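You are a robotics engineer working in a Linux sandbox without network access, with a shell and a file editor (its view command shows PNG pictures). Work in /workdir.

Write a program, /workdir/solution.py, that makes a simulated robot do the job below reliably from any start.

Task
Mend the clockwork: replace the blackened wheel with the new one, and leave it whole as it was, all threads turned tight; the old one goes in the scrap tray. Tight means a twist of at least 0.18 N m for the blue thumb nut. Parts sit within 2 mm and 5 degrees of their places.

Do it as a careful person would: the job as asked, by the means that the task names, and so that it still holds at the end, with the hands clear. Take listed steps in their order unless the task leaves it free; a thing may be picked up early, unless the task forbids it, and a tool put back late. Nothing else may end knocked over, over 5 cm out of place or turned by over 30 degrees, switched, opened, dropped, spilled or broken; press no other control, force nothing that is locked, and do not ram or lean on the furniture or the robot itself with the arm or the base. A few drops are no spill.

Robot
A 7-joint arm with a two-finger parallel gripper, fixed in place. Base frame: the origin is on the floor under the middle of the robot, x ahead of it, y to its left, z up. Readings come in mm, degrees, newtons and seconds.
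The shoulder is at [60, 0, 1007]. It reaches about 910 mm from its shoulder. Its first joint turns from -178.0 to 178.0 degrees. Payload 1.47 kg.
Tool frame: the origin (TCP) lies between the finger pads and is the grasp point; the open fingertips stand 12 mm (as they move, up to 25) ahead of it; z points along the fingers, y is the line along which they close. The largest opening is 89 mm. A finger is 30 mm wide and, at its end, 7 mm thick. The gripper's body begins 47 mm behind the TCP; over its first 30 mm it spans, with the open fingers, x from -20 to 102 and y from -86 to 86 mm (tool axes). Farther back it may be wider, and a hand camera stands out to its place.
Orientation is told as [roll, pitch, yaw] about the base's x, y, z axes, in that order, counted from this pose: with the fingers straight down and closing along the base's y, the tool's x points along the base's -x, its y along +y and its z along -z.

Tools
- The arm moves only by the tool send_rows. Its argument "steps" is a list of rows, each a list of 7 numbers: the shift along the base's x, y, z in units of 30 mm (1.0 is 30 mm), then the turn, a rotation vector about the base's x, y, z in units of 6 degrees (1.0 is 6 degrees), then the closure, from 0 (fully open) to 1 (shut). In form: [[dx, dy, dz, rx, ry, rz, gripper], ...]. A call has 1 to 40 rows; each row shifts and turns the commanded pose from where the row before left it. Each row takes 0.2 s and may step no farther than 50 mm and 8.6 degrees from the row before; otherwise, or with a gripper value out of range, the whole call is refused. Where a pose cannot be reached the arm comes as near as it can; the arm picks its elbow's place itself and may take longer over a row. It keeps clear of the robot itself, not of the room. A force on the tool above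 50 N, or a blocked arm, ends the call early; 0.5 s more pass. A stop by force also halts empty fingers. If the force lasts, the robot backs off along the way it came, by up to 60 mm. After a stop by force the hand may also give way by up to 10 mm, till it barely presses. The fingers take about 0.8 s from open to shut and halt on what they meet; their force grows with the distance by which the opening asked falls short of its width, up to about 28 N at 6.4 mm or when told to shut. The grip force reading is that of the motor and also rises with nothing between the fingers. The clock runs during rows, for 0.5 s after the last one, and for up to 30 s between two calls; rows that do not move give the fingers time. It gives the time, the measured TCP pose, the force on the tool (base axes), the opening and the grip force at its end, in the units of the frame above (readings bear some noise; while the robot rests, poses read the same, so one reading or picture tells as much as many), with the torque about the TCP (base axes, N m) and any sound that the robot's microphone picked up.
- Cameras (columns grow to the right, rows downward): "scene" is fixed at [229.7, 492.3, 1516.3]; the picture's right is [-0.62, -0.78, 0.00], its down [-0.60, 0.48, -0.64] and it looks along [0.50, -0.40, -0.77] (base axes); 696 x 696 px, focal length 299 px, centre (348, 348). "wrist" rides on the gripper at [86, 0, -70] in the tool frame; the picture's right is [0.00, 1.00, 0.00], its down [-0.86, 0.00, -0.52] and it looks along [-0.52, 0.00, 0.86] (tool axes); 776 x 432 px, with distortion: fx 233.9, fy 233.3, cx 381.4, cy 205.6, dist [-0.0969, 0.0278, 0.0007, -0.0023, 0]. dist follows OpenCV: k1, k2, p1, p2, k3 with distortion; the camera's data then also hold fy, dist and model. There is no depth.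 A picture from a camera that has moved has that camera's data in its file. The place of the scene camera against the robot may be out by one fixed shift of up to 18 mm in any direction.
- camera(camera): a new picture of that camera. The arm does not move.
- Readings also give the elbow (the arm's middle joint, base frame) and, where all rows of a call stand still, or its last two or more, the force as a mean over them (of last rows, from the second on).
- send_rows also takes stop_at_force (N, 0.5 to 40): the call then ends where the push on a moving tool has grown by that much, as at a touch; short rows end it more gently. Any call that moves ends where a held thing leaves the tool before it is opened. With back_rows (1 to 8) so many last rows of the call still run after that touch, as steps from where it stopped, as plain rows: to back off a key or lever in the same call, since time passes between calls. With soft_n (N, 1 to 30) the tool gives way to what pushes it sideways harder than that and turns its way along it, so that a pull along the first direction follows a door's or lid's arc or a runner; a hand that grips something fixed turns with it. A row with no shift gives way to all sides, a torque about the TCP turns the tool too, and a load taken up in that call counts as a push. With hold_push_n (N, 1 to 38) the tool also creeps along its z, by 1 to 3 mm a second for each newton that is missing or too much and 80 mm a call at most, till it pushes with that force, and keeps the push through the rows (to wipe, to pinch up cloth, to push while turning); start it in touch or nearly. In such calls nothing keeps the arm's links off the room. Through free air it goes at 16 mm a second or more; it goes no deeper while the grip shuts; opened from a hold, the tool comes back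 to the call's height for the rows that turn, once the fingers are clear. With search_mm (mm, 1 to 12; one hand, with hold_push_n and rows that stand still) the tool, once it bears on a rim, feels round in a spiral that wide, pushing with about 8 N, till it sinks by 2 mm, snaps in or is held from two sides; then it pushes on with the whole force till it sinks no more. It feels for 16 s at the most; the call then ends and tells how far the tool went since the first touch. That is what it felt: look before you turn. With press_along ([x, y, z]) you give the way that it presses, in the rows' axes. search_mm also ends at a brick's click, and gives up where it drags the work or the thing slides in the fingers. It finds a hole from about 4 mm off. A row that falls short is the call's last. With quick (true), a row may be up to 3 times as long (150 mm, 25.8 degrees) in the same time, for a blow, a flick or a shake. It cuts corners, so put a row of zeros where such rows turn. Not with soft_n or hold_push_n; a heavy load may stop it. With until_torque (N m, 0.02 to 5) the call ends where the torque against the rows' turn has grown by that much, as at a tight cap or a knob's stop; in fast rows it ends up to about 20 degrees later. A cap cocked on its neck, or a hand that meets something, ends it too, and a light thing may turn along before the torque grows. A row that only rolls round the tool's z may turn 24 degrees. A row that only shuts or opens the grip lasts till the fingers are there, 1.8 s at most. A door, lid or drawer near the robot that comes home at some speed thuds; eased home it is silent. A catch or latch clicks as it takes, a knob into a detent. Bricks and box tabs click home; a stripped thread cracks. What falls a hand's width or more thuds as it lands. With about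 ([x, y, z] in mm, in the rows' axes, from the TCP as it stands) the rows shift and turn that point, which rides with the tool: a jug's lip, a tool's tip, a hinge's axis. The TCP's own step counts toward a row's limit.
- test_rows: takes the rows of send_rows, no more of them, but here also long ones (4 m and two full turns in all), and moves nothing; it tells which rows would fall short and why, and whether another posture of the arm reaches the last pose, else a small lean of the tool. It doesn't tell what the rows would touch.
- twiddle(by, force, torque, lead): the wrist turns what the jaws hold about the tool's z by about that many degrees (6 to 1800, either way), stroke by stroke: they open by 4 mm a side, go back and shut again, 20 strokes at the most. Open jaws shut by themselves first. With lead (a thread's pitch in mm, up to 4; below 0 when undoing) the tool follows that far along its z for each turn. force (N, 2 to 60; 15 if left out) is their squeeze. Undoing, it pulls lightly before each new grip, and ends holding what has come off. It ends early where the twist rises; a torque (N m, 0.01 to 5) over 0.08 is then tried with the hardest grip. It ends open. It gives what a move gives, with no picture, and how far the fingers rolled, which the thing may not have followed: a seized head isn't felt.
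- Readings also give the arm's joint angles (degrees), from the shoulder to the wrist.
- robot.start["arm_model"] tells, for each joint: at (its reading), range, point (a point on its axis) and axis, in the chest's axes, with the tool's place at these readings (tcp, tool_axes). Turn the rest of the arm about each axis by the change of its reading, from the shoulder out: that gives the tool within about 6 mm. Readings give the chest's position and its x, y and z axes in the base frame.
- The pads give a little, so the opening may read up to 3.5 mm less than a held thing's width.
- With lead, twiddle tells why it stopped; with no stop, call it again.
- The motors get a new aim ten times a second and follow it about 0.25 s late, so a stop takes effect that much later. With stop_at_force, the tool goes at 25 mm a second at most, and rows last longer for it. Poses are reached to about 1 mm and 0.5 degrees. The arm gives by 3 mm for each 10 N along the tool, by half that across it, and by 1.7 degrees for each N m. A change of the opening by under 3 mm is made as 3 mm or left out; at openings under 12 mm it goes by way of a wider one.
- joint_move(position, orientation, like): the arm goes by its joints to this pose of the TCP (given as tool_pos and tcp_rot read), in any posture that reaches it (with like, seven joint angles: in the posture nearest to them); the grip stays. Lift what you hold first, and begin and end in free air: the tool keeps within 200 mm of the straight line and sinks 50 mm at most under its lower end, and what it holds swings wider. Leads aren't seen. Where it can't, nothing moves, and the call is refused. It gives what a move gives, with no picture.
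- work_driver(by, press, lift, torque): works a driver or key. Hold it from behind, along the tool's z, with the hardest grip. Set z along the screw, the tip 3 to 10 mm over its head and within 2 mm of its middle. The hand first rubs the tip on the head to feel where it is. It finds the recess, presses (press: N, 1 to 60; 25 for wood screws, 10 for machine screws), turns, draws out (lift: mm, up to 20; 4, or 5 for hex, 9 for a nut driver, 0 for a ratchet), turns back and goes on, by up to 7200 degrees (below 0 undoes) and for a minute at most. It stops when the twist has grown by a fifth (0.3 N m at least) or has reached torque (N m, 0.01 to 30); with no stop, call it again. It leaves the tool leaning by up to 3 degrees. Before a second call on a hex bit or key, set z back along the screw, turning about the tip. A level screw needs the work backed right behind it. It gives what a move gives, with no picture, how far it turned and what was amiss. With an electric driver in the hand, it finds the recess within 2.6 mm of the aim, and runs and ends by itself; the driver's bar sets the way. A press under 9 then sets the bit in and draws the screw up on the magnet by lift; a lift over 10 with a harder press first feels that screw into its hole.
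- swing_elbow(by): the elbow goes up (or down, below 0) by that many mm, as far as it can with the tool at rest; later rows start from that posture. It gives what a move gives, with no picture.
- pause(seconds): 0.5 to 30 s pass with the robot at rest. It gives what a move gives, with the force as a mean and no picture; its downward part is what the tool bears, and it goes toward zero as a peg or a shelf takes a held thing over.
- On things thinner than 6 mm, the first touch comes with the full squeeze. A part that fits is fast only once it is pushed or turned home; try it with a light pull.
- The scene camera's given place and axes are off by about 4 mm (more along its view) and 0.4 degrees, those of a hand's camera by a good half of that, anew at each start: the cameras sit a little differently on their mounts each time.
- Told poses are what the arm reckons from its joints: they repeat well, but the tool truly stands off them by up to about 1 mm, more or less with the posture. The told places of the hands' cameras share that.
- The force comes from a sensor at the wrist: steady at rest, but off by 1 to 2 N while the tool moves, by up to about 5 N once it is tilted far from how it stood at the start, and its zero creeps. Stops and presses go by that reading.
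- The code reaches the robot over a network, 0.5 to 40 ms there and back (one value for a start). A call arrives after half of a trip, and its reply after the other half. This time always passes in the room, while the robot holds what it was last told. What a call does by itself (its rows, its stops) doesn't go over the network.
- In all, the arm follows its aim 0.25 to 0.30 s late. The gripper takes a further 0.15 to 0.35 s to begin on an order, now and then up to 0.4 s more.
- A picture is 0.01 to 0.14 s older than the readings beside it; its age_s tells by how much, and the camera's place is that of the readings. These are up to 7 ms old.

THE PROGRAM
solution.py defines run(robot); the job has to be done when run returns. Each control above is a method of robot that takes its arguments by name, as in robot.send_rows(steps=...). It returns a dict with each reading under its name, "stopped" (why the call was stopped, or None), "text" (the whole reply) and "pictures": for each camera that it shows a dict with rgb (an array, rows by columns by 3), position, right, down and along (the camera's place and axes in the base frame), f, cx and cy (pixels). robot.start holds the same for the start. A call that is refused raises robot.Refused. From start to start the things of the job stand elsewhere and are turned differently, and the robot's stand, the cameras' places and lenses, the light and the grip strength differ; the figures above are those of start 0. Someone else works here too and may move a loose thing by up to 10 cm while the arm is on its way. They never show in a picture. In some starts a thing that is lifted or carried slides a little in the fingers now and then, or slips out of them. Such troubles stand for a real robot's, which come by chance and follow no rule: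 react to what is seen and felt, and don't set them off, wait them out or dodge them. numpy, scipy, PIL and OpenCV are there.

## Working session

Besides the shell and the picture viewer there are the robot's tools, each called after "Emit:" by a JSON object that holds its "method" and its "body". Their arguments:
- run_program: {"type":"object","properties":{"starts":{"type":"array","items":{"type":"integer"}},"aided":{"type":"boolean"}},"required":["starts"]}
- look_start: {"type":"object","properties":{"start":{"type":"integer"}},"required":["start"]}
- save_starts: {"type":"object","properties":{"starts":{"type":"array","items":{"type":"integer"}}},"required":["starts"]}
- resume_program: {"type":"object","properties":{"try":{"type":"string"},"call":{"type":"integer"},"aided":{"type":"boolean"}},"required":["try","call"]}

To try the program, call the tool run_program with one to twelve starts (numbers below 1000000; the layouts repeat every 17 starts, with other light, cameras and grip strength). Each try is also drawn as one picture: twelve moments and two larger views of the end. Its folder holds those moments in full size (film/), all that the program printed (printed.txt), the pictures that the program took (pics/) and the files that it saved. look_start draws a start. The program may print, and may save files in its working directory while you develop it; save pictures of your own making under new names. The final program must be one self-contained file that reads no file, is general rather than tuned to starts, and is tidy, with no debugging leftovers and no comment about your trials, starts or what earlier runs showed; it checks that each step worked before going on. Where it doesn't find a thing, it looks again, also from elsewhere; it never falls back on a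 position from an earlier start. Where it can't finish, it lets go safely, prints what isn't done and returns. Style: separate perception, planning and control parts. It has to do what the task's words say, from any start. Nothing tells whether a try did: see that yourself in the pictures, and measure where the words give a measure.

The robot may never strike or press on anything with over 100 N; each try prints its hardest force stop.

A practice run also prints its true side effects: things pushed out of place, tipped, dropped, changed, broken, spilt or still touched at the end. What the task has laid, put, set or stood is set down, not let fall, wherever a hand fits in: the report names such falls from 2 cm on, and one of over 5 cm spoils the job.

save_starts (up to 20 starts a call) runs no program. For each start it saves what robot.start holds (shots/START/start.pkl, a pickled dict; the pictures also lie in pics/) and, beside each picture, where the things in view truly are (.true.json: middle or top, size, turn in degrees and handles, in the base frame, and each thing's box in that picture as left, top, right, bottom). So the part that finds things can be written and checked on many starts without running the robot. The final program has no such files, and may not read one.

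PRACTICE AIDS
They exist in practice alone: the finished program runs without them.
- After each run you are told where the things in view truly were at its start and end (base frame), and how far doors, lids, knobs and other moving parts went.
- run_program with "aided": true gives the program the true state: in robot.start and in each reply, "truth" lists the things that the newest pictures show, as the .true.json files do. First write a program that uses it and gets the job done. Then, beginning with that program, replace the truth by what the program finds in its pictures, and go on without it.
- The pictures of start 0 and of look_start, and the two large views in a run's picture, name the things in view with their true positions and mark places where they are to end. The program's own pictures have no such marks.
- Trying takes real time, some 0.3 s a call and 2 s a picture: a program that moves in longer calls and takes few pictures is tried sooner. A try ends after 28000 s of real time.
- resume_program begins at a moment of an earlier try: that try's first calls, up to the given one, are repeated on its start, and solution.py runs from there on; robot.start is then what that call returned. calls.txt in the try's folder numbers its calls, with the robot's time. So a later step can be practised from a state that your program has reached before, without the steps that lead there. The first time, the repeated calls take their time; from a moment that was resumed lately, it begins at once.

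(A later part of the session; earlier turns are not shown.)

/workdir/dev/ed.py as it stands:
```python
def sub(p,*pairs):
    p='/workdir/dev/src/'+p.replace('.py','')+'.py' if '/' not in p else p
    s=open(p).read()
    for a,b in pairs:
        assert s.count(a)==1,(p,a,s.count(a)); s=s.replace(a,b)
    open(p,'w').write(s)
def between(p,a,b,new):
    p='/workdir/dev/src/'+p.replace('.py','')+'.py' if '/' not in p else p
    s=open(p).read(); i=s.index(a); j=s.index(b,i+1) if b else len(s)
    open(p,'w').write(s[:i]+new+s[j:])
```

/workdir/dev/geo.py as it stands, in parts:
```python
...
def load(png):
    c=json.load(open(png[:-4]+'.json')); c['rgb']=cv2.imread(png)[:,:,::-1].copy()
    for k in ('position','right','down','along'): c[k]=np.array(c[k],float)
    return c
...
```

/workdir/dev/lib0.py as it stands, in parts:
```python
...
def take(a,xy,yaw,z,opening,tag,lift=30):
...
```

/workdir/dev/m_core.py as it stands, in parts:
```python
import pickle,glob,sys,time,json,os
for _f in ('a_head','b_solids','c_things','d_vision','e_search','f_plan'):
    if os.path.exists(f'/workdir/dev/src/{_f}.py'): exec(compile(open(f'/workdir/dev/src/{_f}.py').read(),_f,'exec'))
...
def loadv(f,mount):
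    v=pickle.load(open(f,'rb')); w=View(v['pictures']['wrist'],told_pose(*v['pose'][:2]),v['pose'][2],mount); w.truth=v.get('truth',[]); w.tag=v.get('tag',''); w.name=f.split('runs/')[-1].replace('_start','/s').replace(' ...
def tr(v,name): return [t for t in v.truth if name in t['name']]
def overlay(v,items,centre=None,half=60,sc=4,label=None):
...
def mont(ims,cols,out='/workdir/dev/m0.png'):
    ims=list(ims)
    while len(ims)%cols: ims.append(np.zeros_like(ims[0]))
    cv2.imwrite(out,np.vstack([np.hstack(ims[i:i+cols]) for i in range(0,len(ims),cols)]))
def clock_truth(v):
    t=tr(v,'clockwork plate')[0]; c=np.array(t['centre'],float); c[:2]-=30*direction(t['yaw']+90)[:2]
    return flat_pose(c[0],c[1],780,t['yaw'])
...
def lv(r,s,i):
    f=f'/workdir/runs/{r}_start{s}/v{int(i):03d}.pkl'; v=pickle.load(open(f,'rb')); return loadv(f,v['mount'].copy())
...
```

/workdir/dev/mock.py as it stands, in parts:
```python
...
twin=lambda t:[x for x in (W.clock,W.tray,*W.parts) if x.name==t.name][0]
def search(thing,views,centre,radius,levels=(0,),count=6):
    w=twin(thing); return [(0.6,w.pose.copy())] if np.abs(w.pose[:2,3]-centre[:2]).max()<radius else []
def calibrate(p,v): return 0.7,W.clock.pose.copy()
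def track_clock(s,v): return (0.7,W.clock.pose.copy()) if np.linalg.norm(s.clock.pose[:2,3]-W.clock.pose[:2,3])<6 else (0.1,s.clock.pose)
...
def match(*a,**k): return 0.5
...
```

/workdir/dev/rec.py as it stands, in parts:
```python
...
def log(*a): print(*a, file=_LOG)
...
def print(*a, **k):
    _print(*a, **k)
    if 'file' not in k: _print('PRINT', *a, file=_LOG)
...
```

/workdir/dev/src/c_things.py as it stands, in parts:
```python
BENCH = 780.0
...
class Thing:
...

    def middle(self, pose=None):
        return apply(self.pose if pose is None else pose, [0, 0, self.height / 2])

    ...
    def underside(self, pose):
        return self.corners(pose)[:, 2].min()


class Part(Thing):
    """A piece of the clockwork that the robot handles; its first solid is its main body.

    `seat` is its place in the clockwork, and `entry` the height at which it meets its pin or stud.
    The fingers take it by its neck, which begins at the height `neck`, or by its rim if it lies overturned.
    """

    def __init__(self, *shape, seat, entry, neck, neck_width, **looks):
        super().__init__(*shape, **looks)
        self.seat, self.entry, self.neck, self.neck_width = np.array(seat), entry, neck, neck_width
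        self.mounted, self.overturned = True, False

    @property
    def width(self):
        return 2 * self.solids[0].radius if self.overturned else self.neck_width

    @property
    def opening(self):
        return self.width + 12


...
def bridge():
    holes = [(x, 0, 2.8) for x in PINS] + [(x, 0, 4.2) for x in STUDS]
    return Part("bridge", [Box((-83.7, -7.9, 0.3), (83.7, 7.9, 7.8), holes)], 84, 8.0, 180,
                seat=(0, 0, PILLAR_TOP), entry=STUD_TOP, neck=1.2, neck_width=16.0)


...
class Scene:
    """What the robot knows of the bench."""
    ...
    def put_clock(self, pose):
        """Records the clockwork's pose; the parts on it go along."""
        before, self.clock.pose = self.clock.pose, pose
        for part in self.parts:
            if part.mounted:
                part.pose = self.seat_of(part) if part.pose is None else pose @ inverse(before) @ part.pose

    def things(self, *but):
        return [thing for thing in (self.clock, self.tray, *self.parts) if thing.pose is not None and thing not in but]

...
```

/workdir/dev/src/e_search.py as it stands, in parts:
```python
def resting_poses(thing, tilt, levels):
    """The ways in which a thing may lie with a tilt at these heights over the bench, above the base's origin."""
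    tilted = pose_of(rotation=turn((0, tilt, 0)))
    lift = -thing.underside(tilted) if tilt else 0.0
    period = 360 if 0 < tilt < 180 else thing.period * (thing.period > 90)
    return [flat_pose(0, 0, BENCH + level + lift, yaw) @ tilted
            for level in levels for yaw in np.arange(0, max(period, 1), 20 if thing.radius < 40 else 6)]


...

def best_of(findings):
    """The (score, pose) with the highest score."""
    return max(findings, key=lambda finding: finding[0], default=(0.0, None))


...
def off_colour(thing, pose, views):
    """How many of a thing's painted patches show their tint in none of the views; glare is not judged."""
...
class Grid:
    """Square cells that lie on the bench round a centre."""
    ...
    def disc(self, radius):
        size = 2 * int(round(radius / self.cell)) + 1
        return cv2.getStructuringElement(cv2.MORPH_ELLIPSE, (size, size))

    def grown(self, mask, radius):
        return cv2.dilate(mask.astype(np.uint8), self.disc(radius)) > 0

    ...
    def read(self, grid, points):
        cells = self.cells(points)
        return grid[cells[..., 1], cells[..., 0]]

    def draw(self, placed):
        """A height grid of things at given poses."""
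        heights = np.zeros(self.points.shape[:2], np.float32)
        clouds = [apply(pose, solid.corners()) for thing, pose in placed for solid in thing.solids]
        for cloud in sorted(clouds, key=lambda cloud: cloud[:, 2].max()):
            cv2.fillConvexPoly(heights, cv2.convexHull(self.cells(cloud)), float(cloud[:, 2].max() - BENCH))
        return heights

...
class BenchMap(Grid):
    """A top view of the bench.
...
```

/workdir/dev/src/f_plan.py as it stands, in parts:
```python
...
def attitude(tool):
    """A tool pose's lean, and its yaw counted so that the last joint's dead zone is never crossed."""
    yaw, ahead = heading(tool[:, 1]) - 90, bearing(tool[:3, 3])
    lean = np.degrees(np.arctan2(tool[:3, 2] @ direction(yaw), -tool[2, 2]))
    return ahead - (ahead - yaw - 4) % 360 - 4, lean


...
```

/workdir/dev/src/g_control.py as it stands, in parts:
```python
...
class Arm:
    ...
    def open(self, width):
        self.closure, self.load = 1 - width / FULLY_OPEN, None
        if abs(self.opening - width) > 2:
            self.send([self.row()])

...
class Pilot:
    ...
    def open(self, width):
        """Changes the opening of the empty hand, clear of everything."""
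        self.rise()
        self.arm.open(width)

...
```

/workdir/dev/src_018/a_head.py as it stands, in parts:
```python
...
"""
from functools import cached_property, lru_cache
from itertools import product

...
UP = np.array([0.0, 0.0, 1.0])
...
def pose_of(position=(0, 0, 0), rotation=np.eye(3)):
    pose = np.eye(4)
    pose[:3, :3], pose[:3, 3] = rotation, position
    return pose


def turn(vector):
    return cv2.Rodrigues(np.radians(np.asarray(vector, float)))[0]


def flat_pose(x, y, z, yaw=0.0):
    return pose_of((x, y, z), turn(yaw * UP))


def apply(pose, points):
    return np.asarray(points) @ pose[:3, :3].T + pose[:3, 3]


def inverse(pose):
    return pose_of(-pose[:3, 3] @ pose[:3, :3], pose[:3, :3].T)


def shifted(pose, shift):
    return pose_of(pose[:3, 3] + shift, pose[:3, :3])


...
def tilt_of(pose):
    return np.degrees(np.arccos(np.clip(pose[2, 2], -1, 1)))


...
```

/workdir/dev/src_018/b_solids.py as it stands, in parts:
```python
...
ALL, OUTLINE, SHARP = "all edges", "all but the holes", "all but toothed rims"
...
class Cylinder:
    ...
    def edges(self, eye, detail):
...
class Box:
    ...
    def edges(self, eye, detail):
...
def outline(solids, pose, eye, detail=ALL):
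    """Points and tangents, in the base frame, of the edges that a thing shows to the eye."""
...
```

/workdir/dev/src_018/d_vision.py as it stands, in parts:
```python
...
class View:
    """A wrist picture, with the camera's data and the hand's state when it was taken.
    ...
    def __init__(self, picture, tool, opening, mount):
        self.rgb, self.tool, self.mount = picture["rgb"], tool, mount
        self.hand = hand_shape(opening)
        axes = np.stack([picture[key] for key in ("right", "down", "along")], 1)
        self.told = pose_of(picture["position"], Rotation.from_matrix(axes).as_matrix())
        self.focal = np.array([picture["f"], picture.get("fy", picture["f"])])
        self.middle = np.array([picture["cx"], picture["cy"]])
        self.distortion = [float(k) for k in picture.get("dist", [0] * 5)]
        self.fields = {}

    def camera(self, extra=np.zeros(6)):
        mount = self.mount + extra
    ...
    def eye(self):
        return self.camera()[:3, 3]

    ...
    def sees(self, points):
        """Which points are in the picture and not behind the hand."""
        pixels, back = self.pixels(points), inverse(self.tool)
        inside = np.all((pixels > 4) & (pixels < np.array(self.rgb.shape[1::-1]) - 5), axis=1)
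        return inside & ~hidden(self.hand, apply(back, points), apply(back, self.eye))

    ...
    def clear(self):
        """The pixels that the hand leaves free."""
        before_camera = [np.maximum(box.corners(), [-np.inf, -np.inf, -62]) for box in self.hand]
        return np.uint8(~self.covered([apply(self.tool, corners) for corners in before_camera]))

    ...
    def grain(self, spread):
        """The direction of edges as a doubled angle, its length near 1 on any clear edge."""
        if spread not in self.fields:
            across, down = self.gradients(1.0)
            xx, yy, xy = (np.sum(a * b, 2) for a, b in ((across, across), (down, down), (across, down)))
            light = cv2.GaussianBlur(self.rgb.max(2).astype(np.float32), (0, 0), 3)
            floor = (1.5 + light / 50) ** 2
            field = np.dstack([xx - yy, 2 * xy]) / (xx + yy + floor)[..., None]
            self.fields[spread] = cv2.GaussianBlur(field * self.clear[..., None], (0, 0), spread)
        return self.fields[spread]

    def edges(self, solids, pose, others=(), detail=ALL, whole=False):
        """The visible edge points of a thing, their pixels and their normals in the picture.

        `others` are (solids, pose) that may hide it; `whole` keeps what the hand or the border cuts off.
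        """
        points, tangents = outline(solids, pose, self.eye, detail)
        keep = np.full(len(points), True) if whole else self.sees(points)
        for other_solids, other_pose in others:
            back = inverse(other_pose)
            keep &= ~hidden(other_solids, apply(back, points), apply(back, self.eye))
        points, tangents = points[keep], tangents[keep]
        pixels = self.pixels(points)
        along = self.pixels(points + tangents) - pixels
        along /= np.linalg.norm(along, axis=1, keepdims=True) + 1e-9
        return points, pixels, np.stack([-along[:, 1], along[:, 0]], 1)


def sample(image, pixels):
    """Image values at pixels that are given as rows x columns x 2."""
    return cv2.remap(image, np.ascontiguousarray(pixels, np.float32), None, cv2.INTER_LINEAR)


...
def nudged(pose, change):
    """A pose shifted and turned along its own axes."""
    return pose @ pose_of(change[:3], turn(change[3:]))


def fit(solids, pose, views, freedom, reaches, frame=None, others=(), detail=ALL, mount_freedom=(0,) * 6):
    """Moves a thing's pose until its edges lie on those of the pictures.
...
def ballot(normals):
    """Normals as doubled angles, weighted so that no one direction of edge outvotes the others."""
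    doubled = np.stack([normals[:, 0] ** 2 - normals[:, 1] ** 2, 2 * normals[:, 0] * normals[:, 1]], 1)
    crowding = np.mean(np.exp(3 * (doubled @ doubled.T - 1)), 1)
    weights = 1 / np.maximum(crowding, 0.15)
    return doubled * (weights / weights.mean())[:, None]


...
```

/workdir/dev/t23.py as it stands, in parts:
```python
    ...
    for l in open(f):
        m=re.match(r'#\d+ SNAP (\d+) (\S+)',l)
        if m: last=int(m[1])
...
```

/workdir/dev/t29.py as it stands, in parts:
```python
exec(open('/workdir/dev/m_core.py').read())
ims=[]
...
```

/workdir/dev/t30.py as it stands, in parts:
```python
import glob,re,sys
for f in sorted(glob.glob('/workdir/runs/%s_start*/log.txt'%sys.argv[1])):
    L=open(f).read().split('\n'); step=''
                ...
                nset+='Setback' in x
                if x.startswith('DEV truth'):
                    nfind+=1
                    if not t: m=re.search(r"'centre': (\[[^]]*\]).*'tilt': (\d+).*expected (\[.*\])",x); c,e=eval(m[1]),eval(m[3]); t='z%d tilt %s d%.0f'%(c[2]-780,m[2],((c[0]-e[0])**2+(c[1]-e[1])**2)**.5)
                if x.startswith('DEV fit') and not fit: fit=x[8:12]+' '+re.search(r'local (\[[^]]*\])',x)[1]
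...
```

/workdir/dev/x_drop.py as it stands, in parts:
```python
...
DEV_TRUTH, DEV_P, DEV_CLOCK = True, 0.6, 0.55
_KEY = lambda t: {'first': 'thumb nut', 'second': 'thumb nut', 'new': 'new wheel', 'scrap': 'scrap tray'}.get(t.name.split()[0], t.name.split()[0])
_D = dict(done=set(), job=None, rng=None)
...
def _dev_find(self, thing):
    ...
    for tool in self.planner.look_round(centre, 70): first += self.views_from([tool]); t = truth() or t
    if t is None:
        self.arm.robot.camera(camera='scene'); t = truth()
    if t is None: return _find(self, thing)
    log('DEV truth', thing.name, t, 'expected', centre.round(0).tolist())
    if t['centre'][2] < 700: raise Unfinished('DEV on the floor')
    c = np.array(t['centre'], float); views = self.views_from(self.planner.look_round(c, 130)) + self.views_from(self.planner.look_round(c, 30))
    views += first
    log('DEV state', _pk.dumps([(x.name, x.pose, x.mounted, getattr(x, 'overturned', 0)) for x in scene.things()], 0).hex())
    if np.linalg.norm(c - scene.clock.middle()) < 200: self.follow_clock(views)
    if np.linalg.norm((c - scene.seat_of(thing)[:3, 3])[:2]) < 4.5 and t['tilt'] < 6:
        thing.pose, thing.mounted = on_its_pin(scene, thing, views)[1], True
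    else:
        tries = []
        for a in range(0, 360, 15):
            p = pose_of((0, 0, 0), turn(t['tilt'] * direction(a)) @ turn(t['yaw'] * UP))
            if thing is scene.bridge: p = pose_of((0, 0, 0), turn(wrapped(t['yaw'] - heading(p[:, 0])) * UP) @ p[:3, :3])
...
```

View /workdir/dev/m1.png

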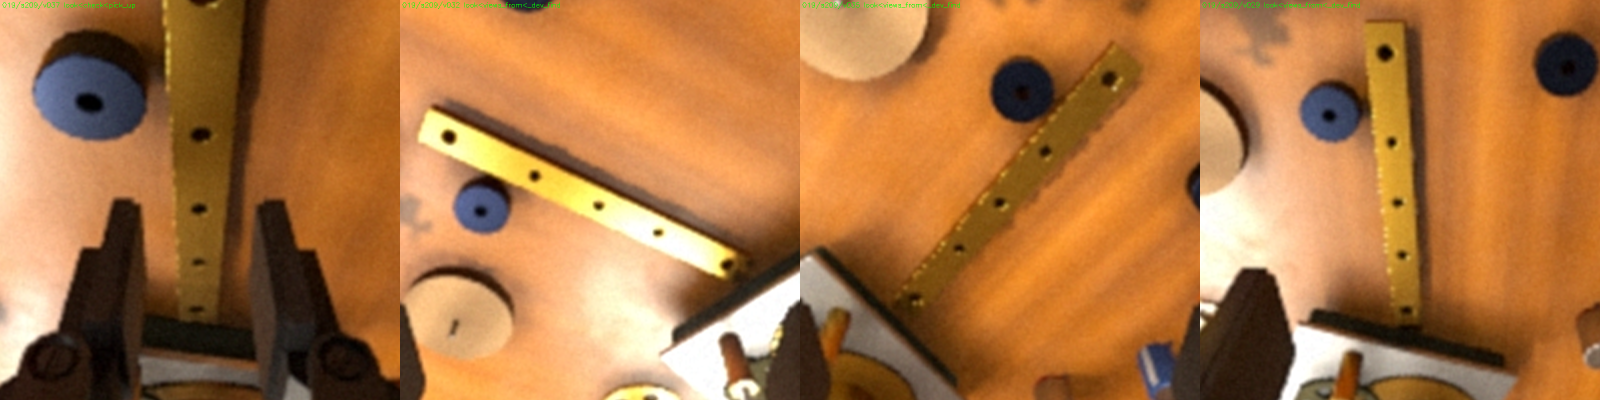

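```bash
cd /workdir
cat > dev/cases.py <<'E'
# builds dev/cases.pkl from drop-harness runs
exec(open('/workdir/dev/m_core.py').read())
import re,ast
cases=[]
for run in sys.argv[1:]:
  for d in sorted(glob.glob(f'/workdir/runs/{run}_start*')):
    s=int(d.split('start')[-1]); L=open(d+'/log.txt').read().split('\n'); snaps=[]; last={}
    for i,l in enumerate(L):
        m=re.match(r'#\d+ SNAP (\d+) (.*)',l)
        if m: snaps.append((i,int(m.group(1))))
        if l.startswith('DEV truth'):
            m=re.match(r'DEV truth (.*?) (\{.*\}) expected (\[.*\])',l); name,t,exp=m.group(1),ast.literal_eval(m.group(2)),ast.literal_eval(m.group(3))
            if t['centre'][2]<700: continue
            if name in last and np.linalg.norm(np.subtract(last[name],t['centre']))<8: continue
            last[name]=t['centre']
            first=[n for _,n in snaps[-4:]]
            first=[n for n in first if 'wrist' in pickle.load(open(f'{d}/v{n:03d}.pkl','rb'))['pictures']][-3:]
            later=[];state=pose=None
            for l2 in L[i+1:i+80]:
                m=re.match(r'#\d+ SNAP (\d+) ',l2)
                if m and state is None: later.append(int(m.group(1)))
                if l2.startswith('DEV state'): state=pickle.loads(bytes.fromhex(l2.split()[-1]))
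                if l2.startswith('DEV fit'): pose=pickle.loads(bytes.fromhex(l2.split()[-1])); break
                if state is not None and l2.startswith('#'): break
            if state is None or len(later)!=6: continue
            cases.append(dict(run=run,start=s,line=i+1,name=name,truth=t,expected=np.array(exp),first=first,later=later,state=state,pose=pose))
pickle.dump(cases,open('/workdir/dev/cases.pkl','wb')); print(len(cases))
E
python dev/cases.py 019
cat > dev/m_case.py <<'E'
exec(open('/workdir/dev/m_core.py').read())
CASES=pickle.load(open('/workdir/dev/cases.pkl','rb'))
_maps={}
def bench_of(run,s):
    if (run,s) not in _maps:
        V=[lv(run,s,i) for i in range(3)]; m=lv(run,s,7).mount
        for v in V: v.mount=m
        S=Scene(); v=[v for v in V if tr(v,'clockwork plate')][0]; S.put_clock(shifted(clock_truth(v),[-0.8,-0.3,0]))
        for th,key in ((S.tray,'scrap tray'),(S.new,'new wheel')):
            t=[t for v in V for t in tr(v,key) if 'centre' in t]
            if t: th.pose=flat_pose(*t[0]['centre'][:2],780 if th is S.tray else t[0]['centre'][2]-15,t[0]['yaw'])
        _maps[run,s]=BenchMap(V,S)
    return _maps[run,s]
def load_case(c):
    S=Scene()
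    for n,p,m,o in c['state']:
        t=[x for x in (S.clock,S.tray,*S.parts) if x.name==n][0]; t.pose,t.mounted=p,m
    th=[x for x in S.parts if x.name==c['name']][0]
    return S,th,[lv(c['run'],c['start'],n) for n in c['first']],[lv(c['run'],c['start'],n) for n in c['later']]
def label(i,c):
    S=Scene(); clock=[p for n,p,m,o in c['state'] if n=='clockwork'][0]; t=c['truth']
    return '%2d %d %-7s z%-2d t%-3d d%-3d loc%s'%(i,c['start'],c['name'][:7],t['centre'][2]-780,t['tilt'],np.linalg.norm((c['expected']-t['centre'])[:2]),apply(inverse(clock),t['centre'])[:2].round().astype(int).tolist())
def err(th,pose,c):
    t=c['truth']; a=tilt_of(pose); b=t['tilt']
    if th.name=='bridge': a,b=min(a,180-a),min(b,180-b)
    return np.linalg.norm(th.middle(pose)-t['centre']),abs(a-b)
E
cat > dev/t31.py <<'E'
exec(open('/workdir/dev/m_case.py').read())
for i,c in list(enumerate(CASES))[int(sys.argv[1])::2]:
    S,th,F,Lt=load_case(c); t0=time.time(); centre=c['expected']; levels=(0,9)
    if np.linalg.norm((centre-S.clock.middle())[:2])<200: levels+=(26,38)
    kin=[o.middle() for o in S.things(th,S.tray) if o.period==th.period]
    R=[(s,p) for s,p in search(th,F,centre,130,levels) if all(np.linalg.norm((th.middle(p)-a)[:2])>0.75*th.radius for a in kin)]
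    E=[err(th,p,c) for s,p in R]; k=[j for j,e in enumerate(E) if e[0]<5 and e[1]<15]
    print(label(i,c),'| top %.2f e%.0f/%.0f'%(R[0][0],*E[0]) if R else '| none','| rank',k[0] if k else None,'%.2f'%R[k[0]][0] if k else '','ref %.2f'%(match(th.solids,c['pose'],F) if c['pose'] is not None else -1),'%.0fs'%(time.time()-t0),flush=True)
E
(OMP_NUM_THREADS=1 python dev/t31.py 0 > /tmp/a0 2>&1 & OMP_NUM_THREADS=1 python dev/t31.py 1 > /tmp/a1 2>&1; wait); sort -n /tmp/a0 /tmp/a1
```

```text
49
 0 200 first t z6  t180 d57  loc[-160, 50] | top 0.78 e3/178 | rank None  ref 0.69 12s
 1 200 first t z12 t90  d6   loc[-111, 138] | top 0.58 e3/1 | rank 0 0.58 ref 0.58 12s
 2 200 first t z6  t0   d1   loc[-130, 110] | top 0.88 e2/1 | rank 0 0.88 ref 0.88 11s
 3 200 second  z47 t68  d31  loc[39, 27] | top 0.42 e77/57 | rank None  ref 0.61 11s
 4 201 bridge  z32 t97  d29  loc[-59, -51] | top 0.27 e147/77 | rank None  ref 0.50 12s
 5 202 first t z6  t0   d38  loc[-119, 32] | top 0.87 e3/2 | rank 0 0.87 ref 0.87 12s
 6 202 second  z38 t145 d26  loc[61, 34] | top 0.44 e7/136 | rank None  ref 0.24 11s
 7 203 first t z6  t0   d23  loc[-119, 151] | top 0.86 e2/3 | rank 0 0.86 ref 0.85 6s
 8 203 second  z45 t25  d33  loc[46, 26] | top 0.58 e4/6 | rank 0 0.58 ref 0.56 11s
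 9 204 second  z12 t90  d8   loc[-301, 43] | top 0.48 e2/0 | rank 0 0.48 ref 0.54 7s
10 204 bridge  z51 t10  d31  loc[-13, 36] | top 0.30 e12/9 | rank None  ref 0.70 12s
11 204 silver  z15 t53  d77  loc[-131, 16] | top 0.19 e202/89 | rank None  ref 0.46 23s
12 204 copper  z68 t0   d37  loc[-9, 0] | top 0.20 e104/178 | rank None  ref 0.55 21s
13 204 new whe z15 t0   d3   loc[-171, 60] | top 0.65 e2/1 | rank 0 0.65 ref 0.60 20s
14 205 first t z6  t0   d20  loc[-125, 106] | top 0.85 e2/2 | rank 0 0.85 ref 0.84 9s
15 205 bridge  z45 t118 d26  loc[-3, 32] | top 0.13 e71/59 | rank None  ref 0.57 12s
16 206 second  z6  t0   d33  loc[-104, 139] | top 0.86 e2/2 | rank 0 0.86 ref 0.86 6s
17 206 bridge  z4  t0   d67  loc[11, 141] | top 0.50 e3/6 | rank 0 0.50 ref 0.58 12s
18 206 silver  z46 t121 d37  loc[39, 34] | top 0.19 e37/22 | rank None  ref 0.40 23s
19 206 silver  z15 t54  d1   loc[-375, 103] | top 0.57 e2/1 | rank 0 0.57 ref 0.57 14s
20 206 blacken z41 t0   d44  loc[-31, 1] | top 0.57 e1/1 | rank 0 0.57 ref -1.00 24s
21 207 bridge  z43 t13  d21  loc[-2, 26] | top 0.73 e1/2 | rank 0 0.73 ref 0.73 12s
22 207 silver  z47 t105 d30  loc[28, 34] | top 0.19 e29/46 | rank None  ref 0.47 24s
23 207 silver  z15 t0   d5   loc[-174, 249] | top 0.71 e1/1 | rank 0 0.71 ref 0.70 14s
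24 207 copper  z41 t0   d30  loc[66, 32] | top 0.59 e2/1 | rank 0 0.59 ref 0.58 22s
25 207 new whe z41 t0   d47  loc[-74, 84] | top 0.57 e1/0 | rank 0 0.57 ref 0.56 23s
26 207 silver  z15 t52  d58  loc[-74, 109] | top 0.25 e4/48 | rank None  ref 0.45 23s
27 207 silver  z15 t51  d14  loc[-67, 237] | top 0.48 e1/1 | rank 0 0.48 ref 0.48 13s
28 207 bridge  z4  t0   d80  loc[12, 127] | top 0.60 e2/3 | rank 0 0.60 ref 0.61 12s
29 207 first t z32 t0   d44  loc[63, 91] | top 0.77 e1/1 | rank 0 0.77 ref 0.77 11s
30 208 second  z6  t180 d161 loc[47, 187] | top 0.59 e165/168 | rank None  ref 0.58 10s
31 208 second  z12 t90  d5   loc[-192, 168] | top 0.62 e2/4 | rank 0 0.62 ref 0.65 6s
32 208 silver  z15 t0   d13  loc[-100, 153] | top 0.73 e2/0 | rank 0 0.73 ref 0.73 24s
33 208 copper  z41 t0   d39  loc[71, 50] | top 0.65 e1/0 | rank 0 0.65 ref 0.64 23s
34 208 new whe z67 t24  d23  loc[-47, 16] | top 0.16 e63/147 | rank None  ref 0.48 22s
35 208 copper  z15 t136 d94  loc[133, 7] | top 0.45 e2/0 | rank 0 0.45 ref 0.47 23s
36 208 copper  z15 t0   d11  loc[-250, 194] | top 0.59 e2/1 | rank 0 0.59 ref 0.62 13s
37 208 bridge  z4  t0   d96  loc[24, 164] | top 0.55 e2/4 | rank 0 0.55 ref 0.58 12s
38 208 second  z6  t0   d73  loc[-34, 132] | top 0.77 e1/4 | rank 0 0.77 ref 0.77 11s
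39 209 second  z71 t0   d32  loc[46, -4] | top 0.45 e96/6 | rank None  ref 0.71 12s
40 209 bridge  z4  t180 d37  loc[-166, -2] | top 0.62 e2/2 | rank 0 0.62 ref 0.64 11s
41 209 bridge  z24 t166 d94  loc[-360, -24] | top 0.16 e100/12 | rank None  ref 0.58 7s
42 209 blacken z40 t131 d38  loc[-48, -24] | top 0.68 e1/0 | rank 0 0.68 ref 0.69 22s
43 209 blacken z16 t7   d41  loc[-74, -66] | top 0.64 e1/1 | rank 0 0.64 ref 0.64 22s
44 209 copper  z15 t0   d42  loc[-146, -12] | top 0.55 e2/0 | rank 0 0.55 ref 0.53 23s
45 209 silver  z43 t65  d47  loc[-68, 28] | top 0.23 e132/108 | rank None  ref 0.35 23s
46 210 first t z12 t90  d100 loc[-173, 40] | top 0.50 e2/1 | rank 0 0.50 ref 0.53 11s
47 211 bridge  z79 t0   d33  loc[-15, -1] | top 0.21 e58/2 | rank None  ref 0.64 12s
48 211 silver  z16 t146 d24  loc[-138, -1] | top 0.67 e1/1 | rank 0 0.67 ref 0.67 23s
```

```bash
cd /workdir; cat > dev/t32.py <<'E'
exec(open('/workdir/dev/m_case.py').read())
ims=[]
for i in map(int,sys.argv[1:]):
    c=CASES[i]; S,th,F,Lt=load_case(c); C=np.array(c['truth']['centre'],float)
    for v in F+Lt[1:2]:
        ims.append(cv2.resize(overlay(v,[],C,half=45,sc=4,label=label(i,c)),(300,300),interpolation=cv2.INTER_AREA))
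mont(ims,4)
E
python dev/t32.py 0 30 11 26 6; python - <<'E'
exec(open('/workdir/dev/m_case.py').read())
for i in (0,30):
    c=CASES[i]; S,th,F,Lt=load_case(c); C=np.array(c['truth']['centre'],float)
    for s,p in search(th,F,C,20,(0,))[:5]: print(i,round(s,2),(th.middle(p)-C).round(1),round(tilt_of(p)),round(th.underside(p)-780,1),off_colour(th,p,F))
E
```

```text
0 0.69 [-1.  -1.4 -0.3] 179 -0.8 0
0 0.78 [-1.  -1.5 -2.8] 2 -3.5 0
0 0.32 [ 2.5 -1.1  5.2] 90 -1.3 0
0 0.31 [-1.7  0.2  7.1] 81 0.2 0
0 0.3 [-0.8 -4.4  5.1] 99 -2.1 0
30 0.57 [ 0.6  1.  -2.9] 177 -3.8 0
30 0.3 [ 1.1 -5.7  5.9] 80 -1.1 0
30 0.37 [-7.9 -0.9  0.9] 171 -1.2 1
30 0.68 [ 0.4  0.9 -4.9] 3 -5.7 0
30 0.4 [-5.4 -1.2  4. ] 74 -3.1 1
```

View /workdir/dev/m0.png

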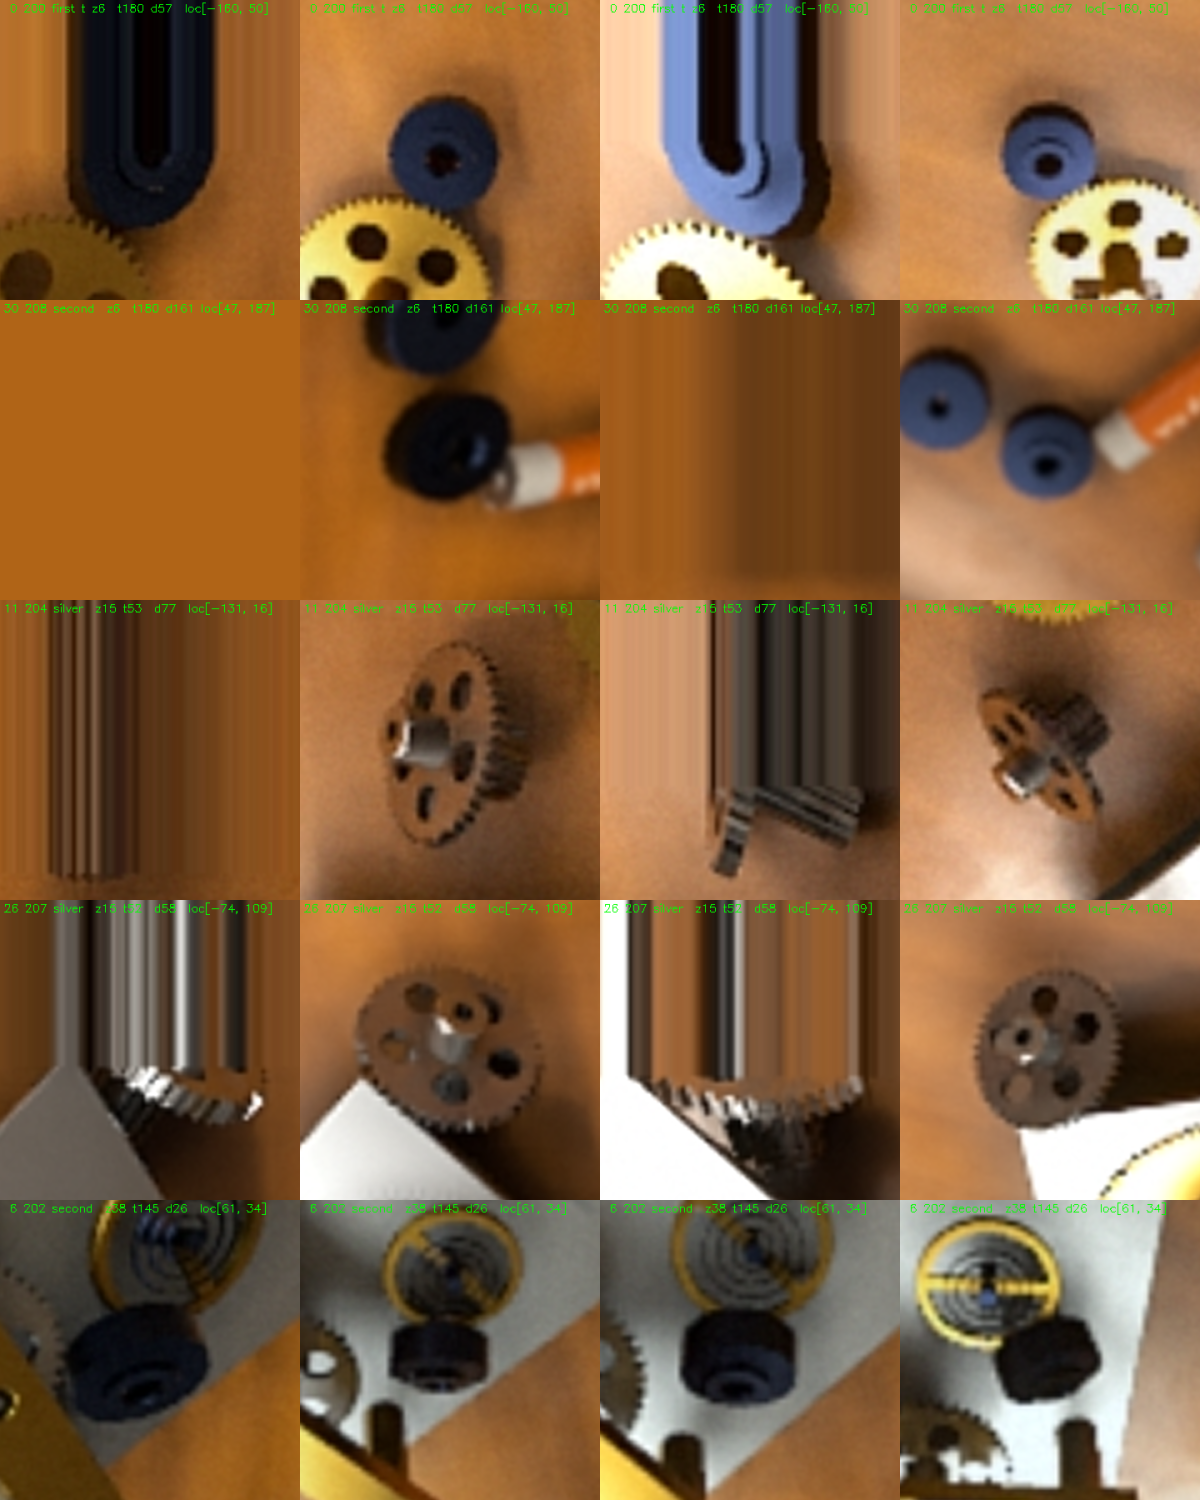

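```bash
cd /workdir; rm -rf dev/src_019; cp -r dev/src dev/src_019; cat dev/ed.py
python - <<'E'
exec(open('/workdir/dev/ed.py').read())
sub('a_head',("from functools import cached_property, lru_cache\n","from copy import copy\nfrom functools import cached_property, lru_cache\n"))
sub('d_vision',
("""        self.fields = {}

    def camera""","""        self.fields, self.explained = {}, np.zeros(self.rgb.shape[:2], np.uint8)

    def without(self, things):
        \"\"\"A copy that is blind to the outlines of known things, so that these pass for nothing else.\"\"\"
        blind = copy(self)
        blind.fields, blind.explained = {}, self.explained.copy()
        placed = [(thing.solids, thing.pose) for thing in things]
        for solids, pose in placed:
            _, pixels, normals = self.edges(solids, pose, placed, OUTLINE)
            along = 2 * normals[:, ::-1] * [1, -1]
            cv2.polylines(blind.explained, list(np.int32(np.round(np.stack([pixels - along, pixels + along], 1)))),
                          False, 1, 3)
        return blind

    def camera"""),
("field * self.clear[..., None]","field * (self.clear > self.explained)[..., None]"),
("""        keep = np.full(len(points), True) if whole else self.sees(points)
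""","""        keep = np.full(len(points), True)
        if not whole and len(points):
            keep = self.sees(points) & (sample(self.explained, self.pixels(points)[None])[0] == 0)
"""),
("`whole` keeps what the hand or the border cuts off.","`whole` keeps what this view is blind to."))
between('e_search','def resting_poses','def best_of','''def resting_poses(thing):
    """The ways in which a thing may lie on the bench over the base's origin, in one list for each of its rests."""
    groups = []
    for rest in thing.rests:
        tilted = pose_of(rotation=turn((rest, 0, 0)))
        period = 360 if 0 < rest < 180 and not thing.is_long else thing.period * (thing.period > 90)
        groups.append([flat_pose(*-thing.middle(turned)[:2], BENCH - thing.underside(turned) * (rest > 0)) @ turned
                       for yaw in np.arange(0, max(period, 1), 6 if thing.radius > 40 else 20)
                       for turned in [flat_pose(0, 0, 0, yaw) @ tilted]])
    return groups


def any_poses(part):
    """All attitudes of a part, with its middle on the bench at the base's origin, in lists of like ones."""
    if part.is_long:
        groups = [[(yaw, pitch, roll) for yaw in range(0, 180, 6) for pitch in range(-24, 25, 8)]
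                  for roll in (0, 60, 120)]
    else:
        groups = [[(yaw, 0, tilt) for tilt in tilts
                   for yaw in np.linspace(0, 360, int(17 * np.sin(np.radians(tilt))) + 1, endpoint=False)]
                  for tilts in ((0, 20), (40, 60), (80, 100), (120, 140), (160, 180))]
    return [[pose_of(BENCH * UP, turned) @ pose_of(-part.middle(np.eye(4)))
             for turned in Rotation.from_euler("ZYX", group, degrees=True).as_matrix()] for group in groups]


def scan(thing, groups, views, centre, radius, levels, step, count):
    """The best few placings of each group of poses, round a centre and at some levels, by their sketched edges.

    Tile by tile, each picture's edges are spread over a block of cells in space, where all poses look them up.
    """
    tiles, cell = int(np.ceil(radius / (16 * step))), step / 2
    ticks = np.arange(-np.ceil(radius / tiles / step), radius / tiles / step) * step
    shifts = np.array(list(product(ticks, ticks, levels)))
    corners = np.concatenate([thing.corners(pose) for group in groups for pose in group])
    low, high = corners.min(0) + shifts.min(0) - step, corners.max(0) + shifts.max(0) + 2 * step
    block = np.stack(np.meshgrid(*map(np.arange, low, high, [cell] * 3), indexing="ij"), -1)
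    strides = np.array(block.strides[:3]) // block.strides[2]
    starts, found = np.round(shifts / cell).astype(int) @ strides, [[] for _ in groups]
    for offset in product((np.arange(tiles) - (tiles - 1) / 2) * 2 * radius / tiles, repeat=2):
        middle = np.array([*(centre[:2] + offset), 0])
        places, fields = shifts + middle + corners.mean(0), []
        for view in views:
            if np.any(seen := view.sees(places)):
                depth = np.linalg.norm(places.mean(0) - view.eye)
                grain = view.grain(max(0.6, round(0.8 * step * view.focal[0] / depth) / 2))
                field = sample(grain, view.pixels(np.float32(block + middle).reshape(len(block), -1, 3)))
                fields.append((view, seen, field.view(np.complex64).ravel()))
        cover = sum(seen for _, seen, _ in fields) + 0.3
        for group, peaks in zip(groups, found):
            for pose in group if fields else ():
                scores = np.zeros(len(shifts))
                for view, seen, field in fields:
                    points, _, normals = view.edges(thing.solids, shifted(pose, middle + np.mean(levels) * UP),
                                                    detail=OUTLINE, whole=True)
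                    pick = np.linspace(0, len(points) - 1, min(len(points), 60)).astype(int)
                    cells = np.round((points[pick] - middle - np.mean(levels) * UP - low) / cell).astype(int) @ strides
                    votes = field.take(starts[seen, None] + cells).view(np.float32)
                    scores[seen] += votes @ np.float32(ballot(normals[pick])).ravel() / len(pick)
                scores /= cover
                peaks += [(scores[i], shifted(pose, middle + shifts[i])) for i in np.argpartition(-scores, 30)[:30]]
    return [pose for peaks in found for pose in distinct(thing, peaks, 2.5 * step, count)]


def distinct(thing, findings, gap, count):
    """The poses of the best few findings that lie well apart."""
    chosen = []
    for score, pose in sorted(findings, key=lambda finding: -finding[0]):
        if len(chosen) == count or score <= 0:
            break
        if all(np.linalg.norm(thing.middle(pose) - thing.middle(other)) > gap for other in chosen):
            chosen.append(pose)
    return chosen


def refine(thing, pose, views, freedom, axes=None, others=()):
    """Fits a thing from a rough pose and gives the score and the pose.

    `freedom` is the spread along x, y and z and about x and y, in the thing's own axes or in `axes`.
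    """
    is_wheel, spin = 0 < thing.period < 90, 5 * (thing.period > 0)
    frame = pose_of(thing.middle(pose), pose[:3, :3] if axes is None else axes)
    if is_wheel:
        rough = fit(thing.solids, pose, views, [*freedom, 0], (5, 4, 3), frame, others, OUTLINE)
        pose = max((nudged(rough, [0, 0, 0, 0, 0, angle]) for angle in range(0, thing.period, 8)),
                   key=lambda spun: match(thing.solids, spun, views, others, blur=1.5))
    else:
        pose = fit(thing.solids, pose, views, [*freedom, spin], (5, 4, 3), frame, others)
    pose = fit(thing.solids, pose, views, [*freedom, spin], (3, 2, 2), frame, others)
    return match(thing.solids, pose, views, others), pose


''')
sub('c_things',("""    def middle(self, pose=None):""","""    @property
    def is_long(self):
        return self.radius > 5 * self.height

    def middle(self, pose=None):"""),
("""84, 8.0, 180,
""","""84, 8.0, 180, rests=(0, 90),
"""))
E
cat > dev/t33.py <<'E'
# rank of truth in raw scans
exec(open('/workdir/dev/m_case.py').read())
sel=[int(a) for a in sys.argv[2:]] or range(len(CASES))
for i in list(sel)[int(sys.argv[1])::2]:
    c=CASES[i]; S,th,F,Lt=load_case(c); t0=time.time(); centre=c['expected']
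    V=[v.without(S.things(th)) for v in F]; step=4 if th.is_long else 3
    A=scan(th,resting_poses(th),V,centre,130,(0,9),step,5); t1=time.time()
    B=scan(th,any_poses(th),V,centre,60,np.arange(12,84,step),step,5) if c['truth']['centre'][2]>798 else []; t2=time.time()
    def rk(R): return ['%d.%d e%.0f/%.0f'%(j//5,j%5,*err(th,p,c)) for j,p in enumerate(R) if err(th,p,c)[0]<(20 if th.is_long else 8) and (th.is_long or err(th,p,c)[1]<30)][:2]
    print(label(i,c),'| A',rk(A),'B',rk(B),'ref %.2f'%(match(th.solids,c['pose'],V) if c['pose'] is not None else -1),'%.0fs %.0fs'%(t1-t0,t2-t1),flush=True)
E
cat > dev/p2.sh <<'E'
#!/bin/bash
# run a test script in two halves
s=$1; shift; export OMP_NUM_THREADS=1 OPENBLAS_NUM_THREADS=1
python $s 0 "$@" > /tmp/a0 2>&1 & python $s 1 "$@" > /tmp/a1 2>&1; wait; sort -s -n -k1,1 /tmp/a0 /tmp/a1
E
chmod +x dev/p2.sh; dev/p2.sh dev/t33.py 0 3 4 6 8 10 11 12 15 18 22 26 30 34 39 41 45 47
```

```text
def sub(p,*pairs):
    p='/workdir/dev/src/'+p.replace('.py','')+'.py' if '/' not in p else p
    s=open(p).read()
    for a,b in pairs:
        assert s.count(a)==1,(p,a,s.count(a)); s=s.replace(a,b)
    open(p,'w').write(s)
def between(p,a,b,new):
    p='/workdir/dev/src/'+p.replace('.py','')+'.py' if '/' not in p else p
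    s=open(p).read(); i=s.index(a); j=s.index(b,i+1) if b else len(s)
    open(p,'w').write(s[:i]+new+s[j:])
 0 200 first t z6  t180 d57  loc[-160, 50] | A ['2.0 e0/0'] B [] ref 0.68 2s 0s
 3 200 second  z47 t68  d31  loc[39, 27] | A [] B ['1.3 e5/8'] ref 0.58 2s 4s
 4 201 bridge  z32 t97  d29  loc[-59, -51] | A ['1.2 e19/7', '1.4 e16/7'] B ['0.0 e13/59', '0.1 e13/67'] ref 0.51 3s 13s
 6 202 second  z38 t145 d26  loc[61, 34] | A [] B ['3.0 e4/5', '4.0 e4/15'] ref 0.25 2s 4s
 8 203 second  z45 t25  d33  loc[46, 26] | A [] B ['0.3 e4/5'] ref 0.59 2s 4s
10 204 bridge  z51 t10  d31  loc[-13, 36] | A [] B ['0.0 e3/2', '0.3 e18/2'] ref 0.68 4s 14s
11 204 silver  z15 t53  d77  loc[-131, 16] | A ['1.0 e2/1'] B [] ref 0.46 3s 0s
12 204 copper  z68 t0   d37  loc[-9, 0] | A [] B ['0.0 e2/0', '0.1 e6/0'] ref 0.56 3s 5s
15 205 bridge  z45 t118 d26  loc[-3, 32] | A [] B ['1.1 e5/2', '1.3 e19/2'] ref 0.51 4s 14s
18 206 silver  z46 t121 d37  loc[39, 34] | A [] B ['2.2 e2/21', '3.0 e3/1'] ref 0.43 3s 5s
22 207 silver  z47 t105 d30  loc[28, 34] | A [] B ['2.0 e3/5', '3.0 e3/15'] ref 0.47 3s 5s
26 207 silver  z15 t52  d58  loc[-74, 109] | A ['1.0 e1/2', '1.2 e8/2'] B [] ref 0.44 3s 0s
30 208 second  z6  t180 d161 loc[47, 187] | A [] B [] ref 0.58 2s 0s
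34 208 new whe z67 t24  d23  loc[-47, 16] | A [] B ['0.0 e2/4', '1.1 e5/16'] ref 0.47 3s 6s
39 209 second  z71 t0   d32  loc[46, -4] | A [] B ['0.0 e2/0'] ref 0.68 2s 5s
41 209 bridge  z24 t166 d94  loc[-360, -24] | A [] B [] ref 0.58 4s 13s
45 209 silver  z43 t65  d47  loc[-68, 28] | A [] B [] ref 0.34 3s 5s
47 211 bridge  z79 t0   d33  loc[-15, -1] | A [] B ['0.0 e1/0', '0.3 e13/0'] ref 0.62 3s 13s
```

```bash
cd /workdir; python - <<'E'
exec(open('/workdir/dev/ed.py').read())
between('e_search','def search(','def calibrate','''def slid_and_rolled(bar, pose, views):
    """The best of the poses that show a bar with much the same outline."""
    frame = pose_of(bar.middle(pose), pose[:3, :3])
    pose = fit(bar.solids, pose, views, [0, 4, 4, 0, 4, 4], (5, 4, 3), frame, detail=OUTLINE)
    frame = pose_of(bar.middle(pose), pose[:3, :3])
    poses = (nudged(frame, [slide, 0, 0, roll, 0, 0]) @ inverse(frame) @ pose
             for slide in range(-24, 25, 3) for roll in (-30, 0, 30))
    return max(poses, key=lambda pose: match(bar.solids, pose, views, blur=1.5))


def search(thing, views, centre, radius, known=(), aloft=False, count=4):
    """The scores and poses at which a loose thing may lie round a centre, the likeliest first.

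    With `aloft` it may also have fallen on other things near the centre, in any attitude. A pose scores
    a little less if it is off colour or off the bench, and far less if it is sunk into the bench or floats.
    """
    views, others = [view.without(known) for view in views], [(other.solids, other.pose) for other in known]
    if not isinstance(thing, Part):
        step, levels, freedom = 7, (0,), [7, 7, 0, 0, 0]
    elif thing.is_long:
        step, levels, freedom = 4, (0, 8), [4, 4, 4, 15, 3]
    else:
        step, levels, freedom = 3, (0, 9), [4, 4, 4, 8, 8]
    roughs = scan(thing, resting_poses(thing), views, centre, radius, levels, step, count)
    if aloft:
        roughs += scan(thing, any_poses(thing), views, centre, 60, np.arange(12, 84, step), step, count)
    grid = Grid(centre, radius + 200, 4.0)
    supports, found = grid.draw([(other, other.pose) for other in known]), []
    for rough in roughs:
        _, pose = refine(thing, slid_and_rolled(thing, rough, views) if thing.is_long else rough, views, freedom)
        raised, slack = thing.underside(pose) - BENCH, 1.5 + thing.radius / 50
        floats = raised - grid.read(grid.grown(supports, 12), thing.corners(pose)).max()
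        doubt = np.interp(raised, [-slack - 8, -slack, slack, 2 * slack], [1, 0, 0, 0.05]) + max(floats - 14, 0) / 40
        found.append((match(thing.solids, pose, views, others) - doubt - 0.07 * off_colour(thing, pose, views), pose))
    return sorted(found, key=lambda finding: -finding[0])


''')
sub('e_search',("""        return cv2.dilate(mask.astype(np.uint8), self.disc(radius)) > 0""","""        return cv2.dilate(np.float32(grid), self.disc(radius))"""),("def grown(self, mask, radius)","def grown(self, grid, radius)"))
E
grep -n "grown" dev/src/*.py
```

```text
dev/src/e_search.py:148:        floats = raised - grid.read(grid.grown(supports, 12), thing.corners(pose)).max()
dev/src/e_search.py:234:    def grown(self, grid, radius):
dev/src/e_search.py:278:        known = self.grown(footprints, 16) | self.grown((voters == 0) & (screens > 0), 24)
dev/src/e_search.py:281:        tall = self.grown(cv2.morphologyEx(doubtful.astype(np.uint8), cv2.MORPH_OPEN, self.disc(44)), 20)
dev/src/f_plan.py:161:        self.bench, self.tall = bench, bench.grown(bench.fixed >= bench.TALL, 8) * bench.TALL
dev/src/f_plan.py:300:        blocked = bench.grown(self.heights(clock, *mounted) > 0, 4) | (bench.inland < 0)
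dev/src/g_control.py:61:        """Moves gently until the push has grown by a force; tells whether it did."""
```

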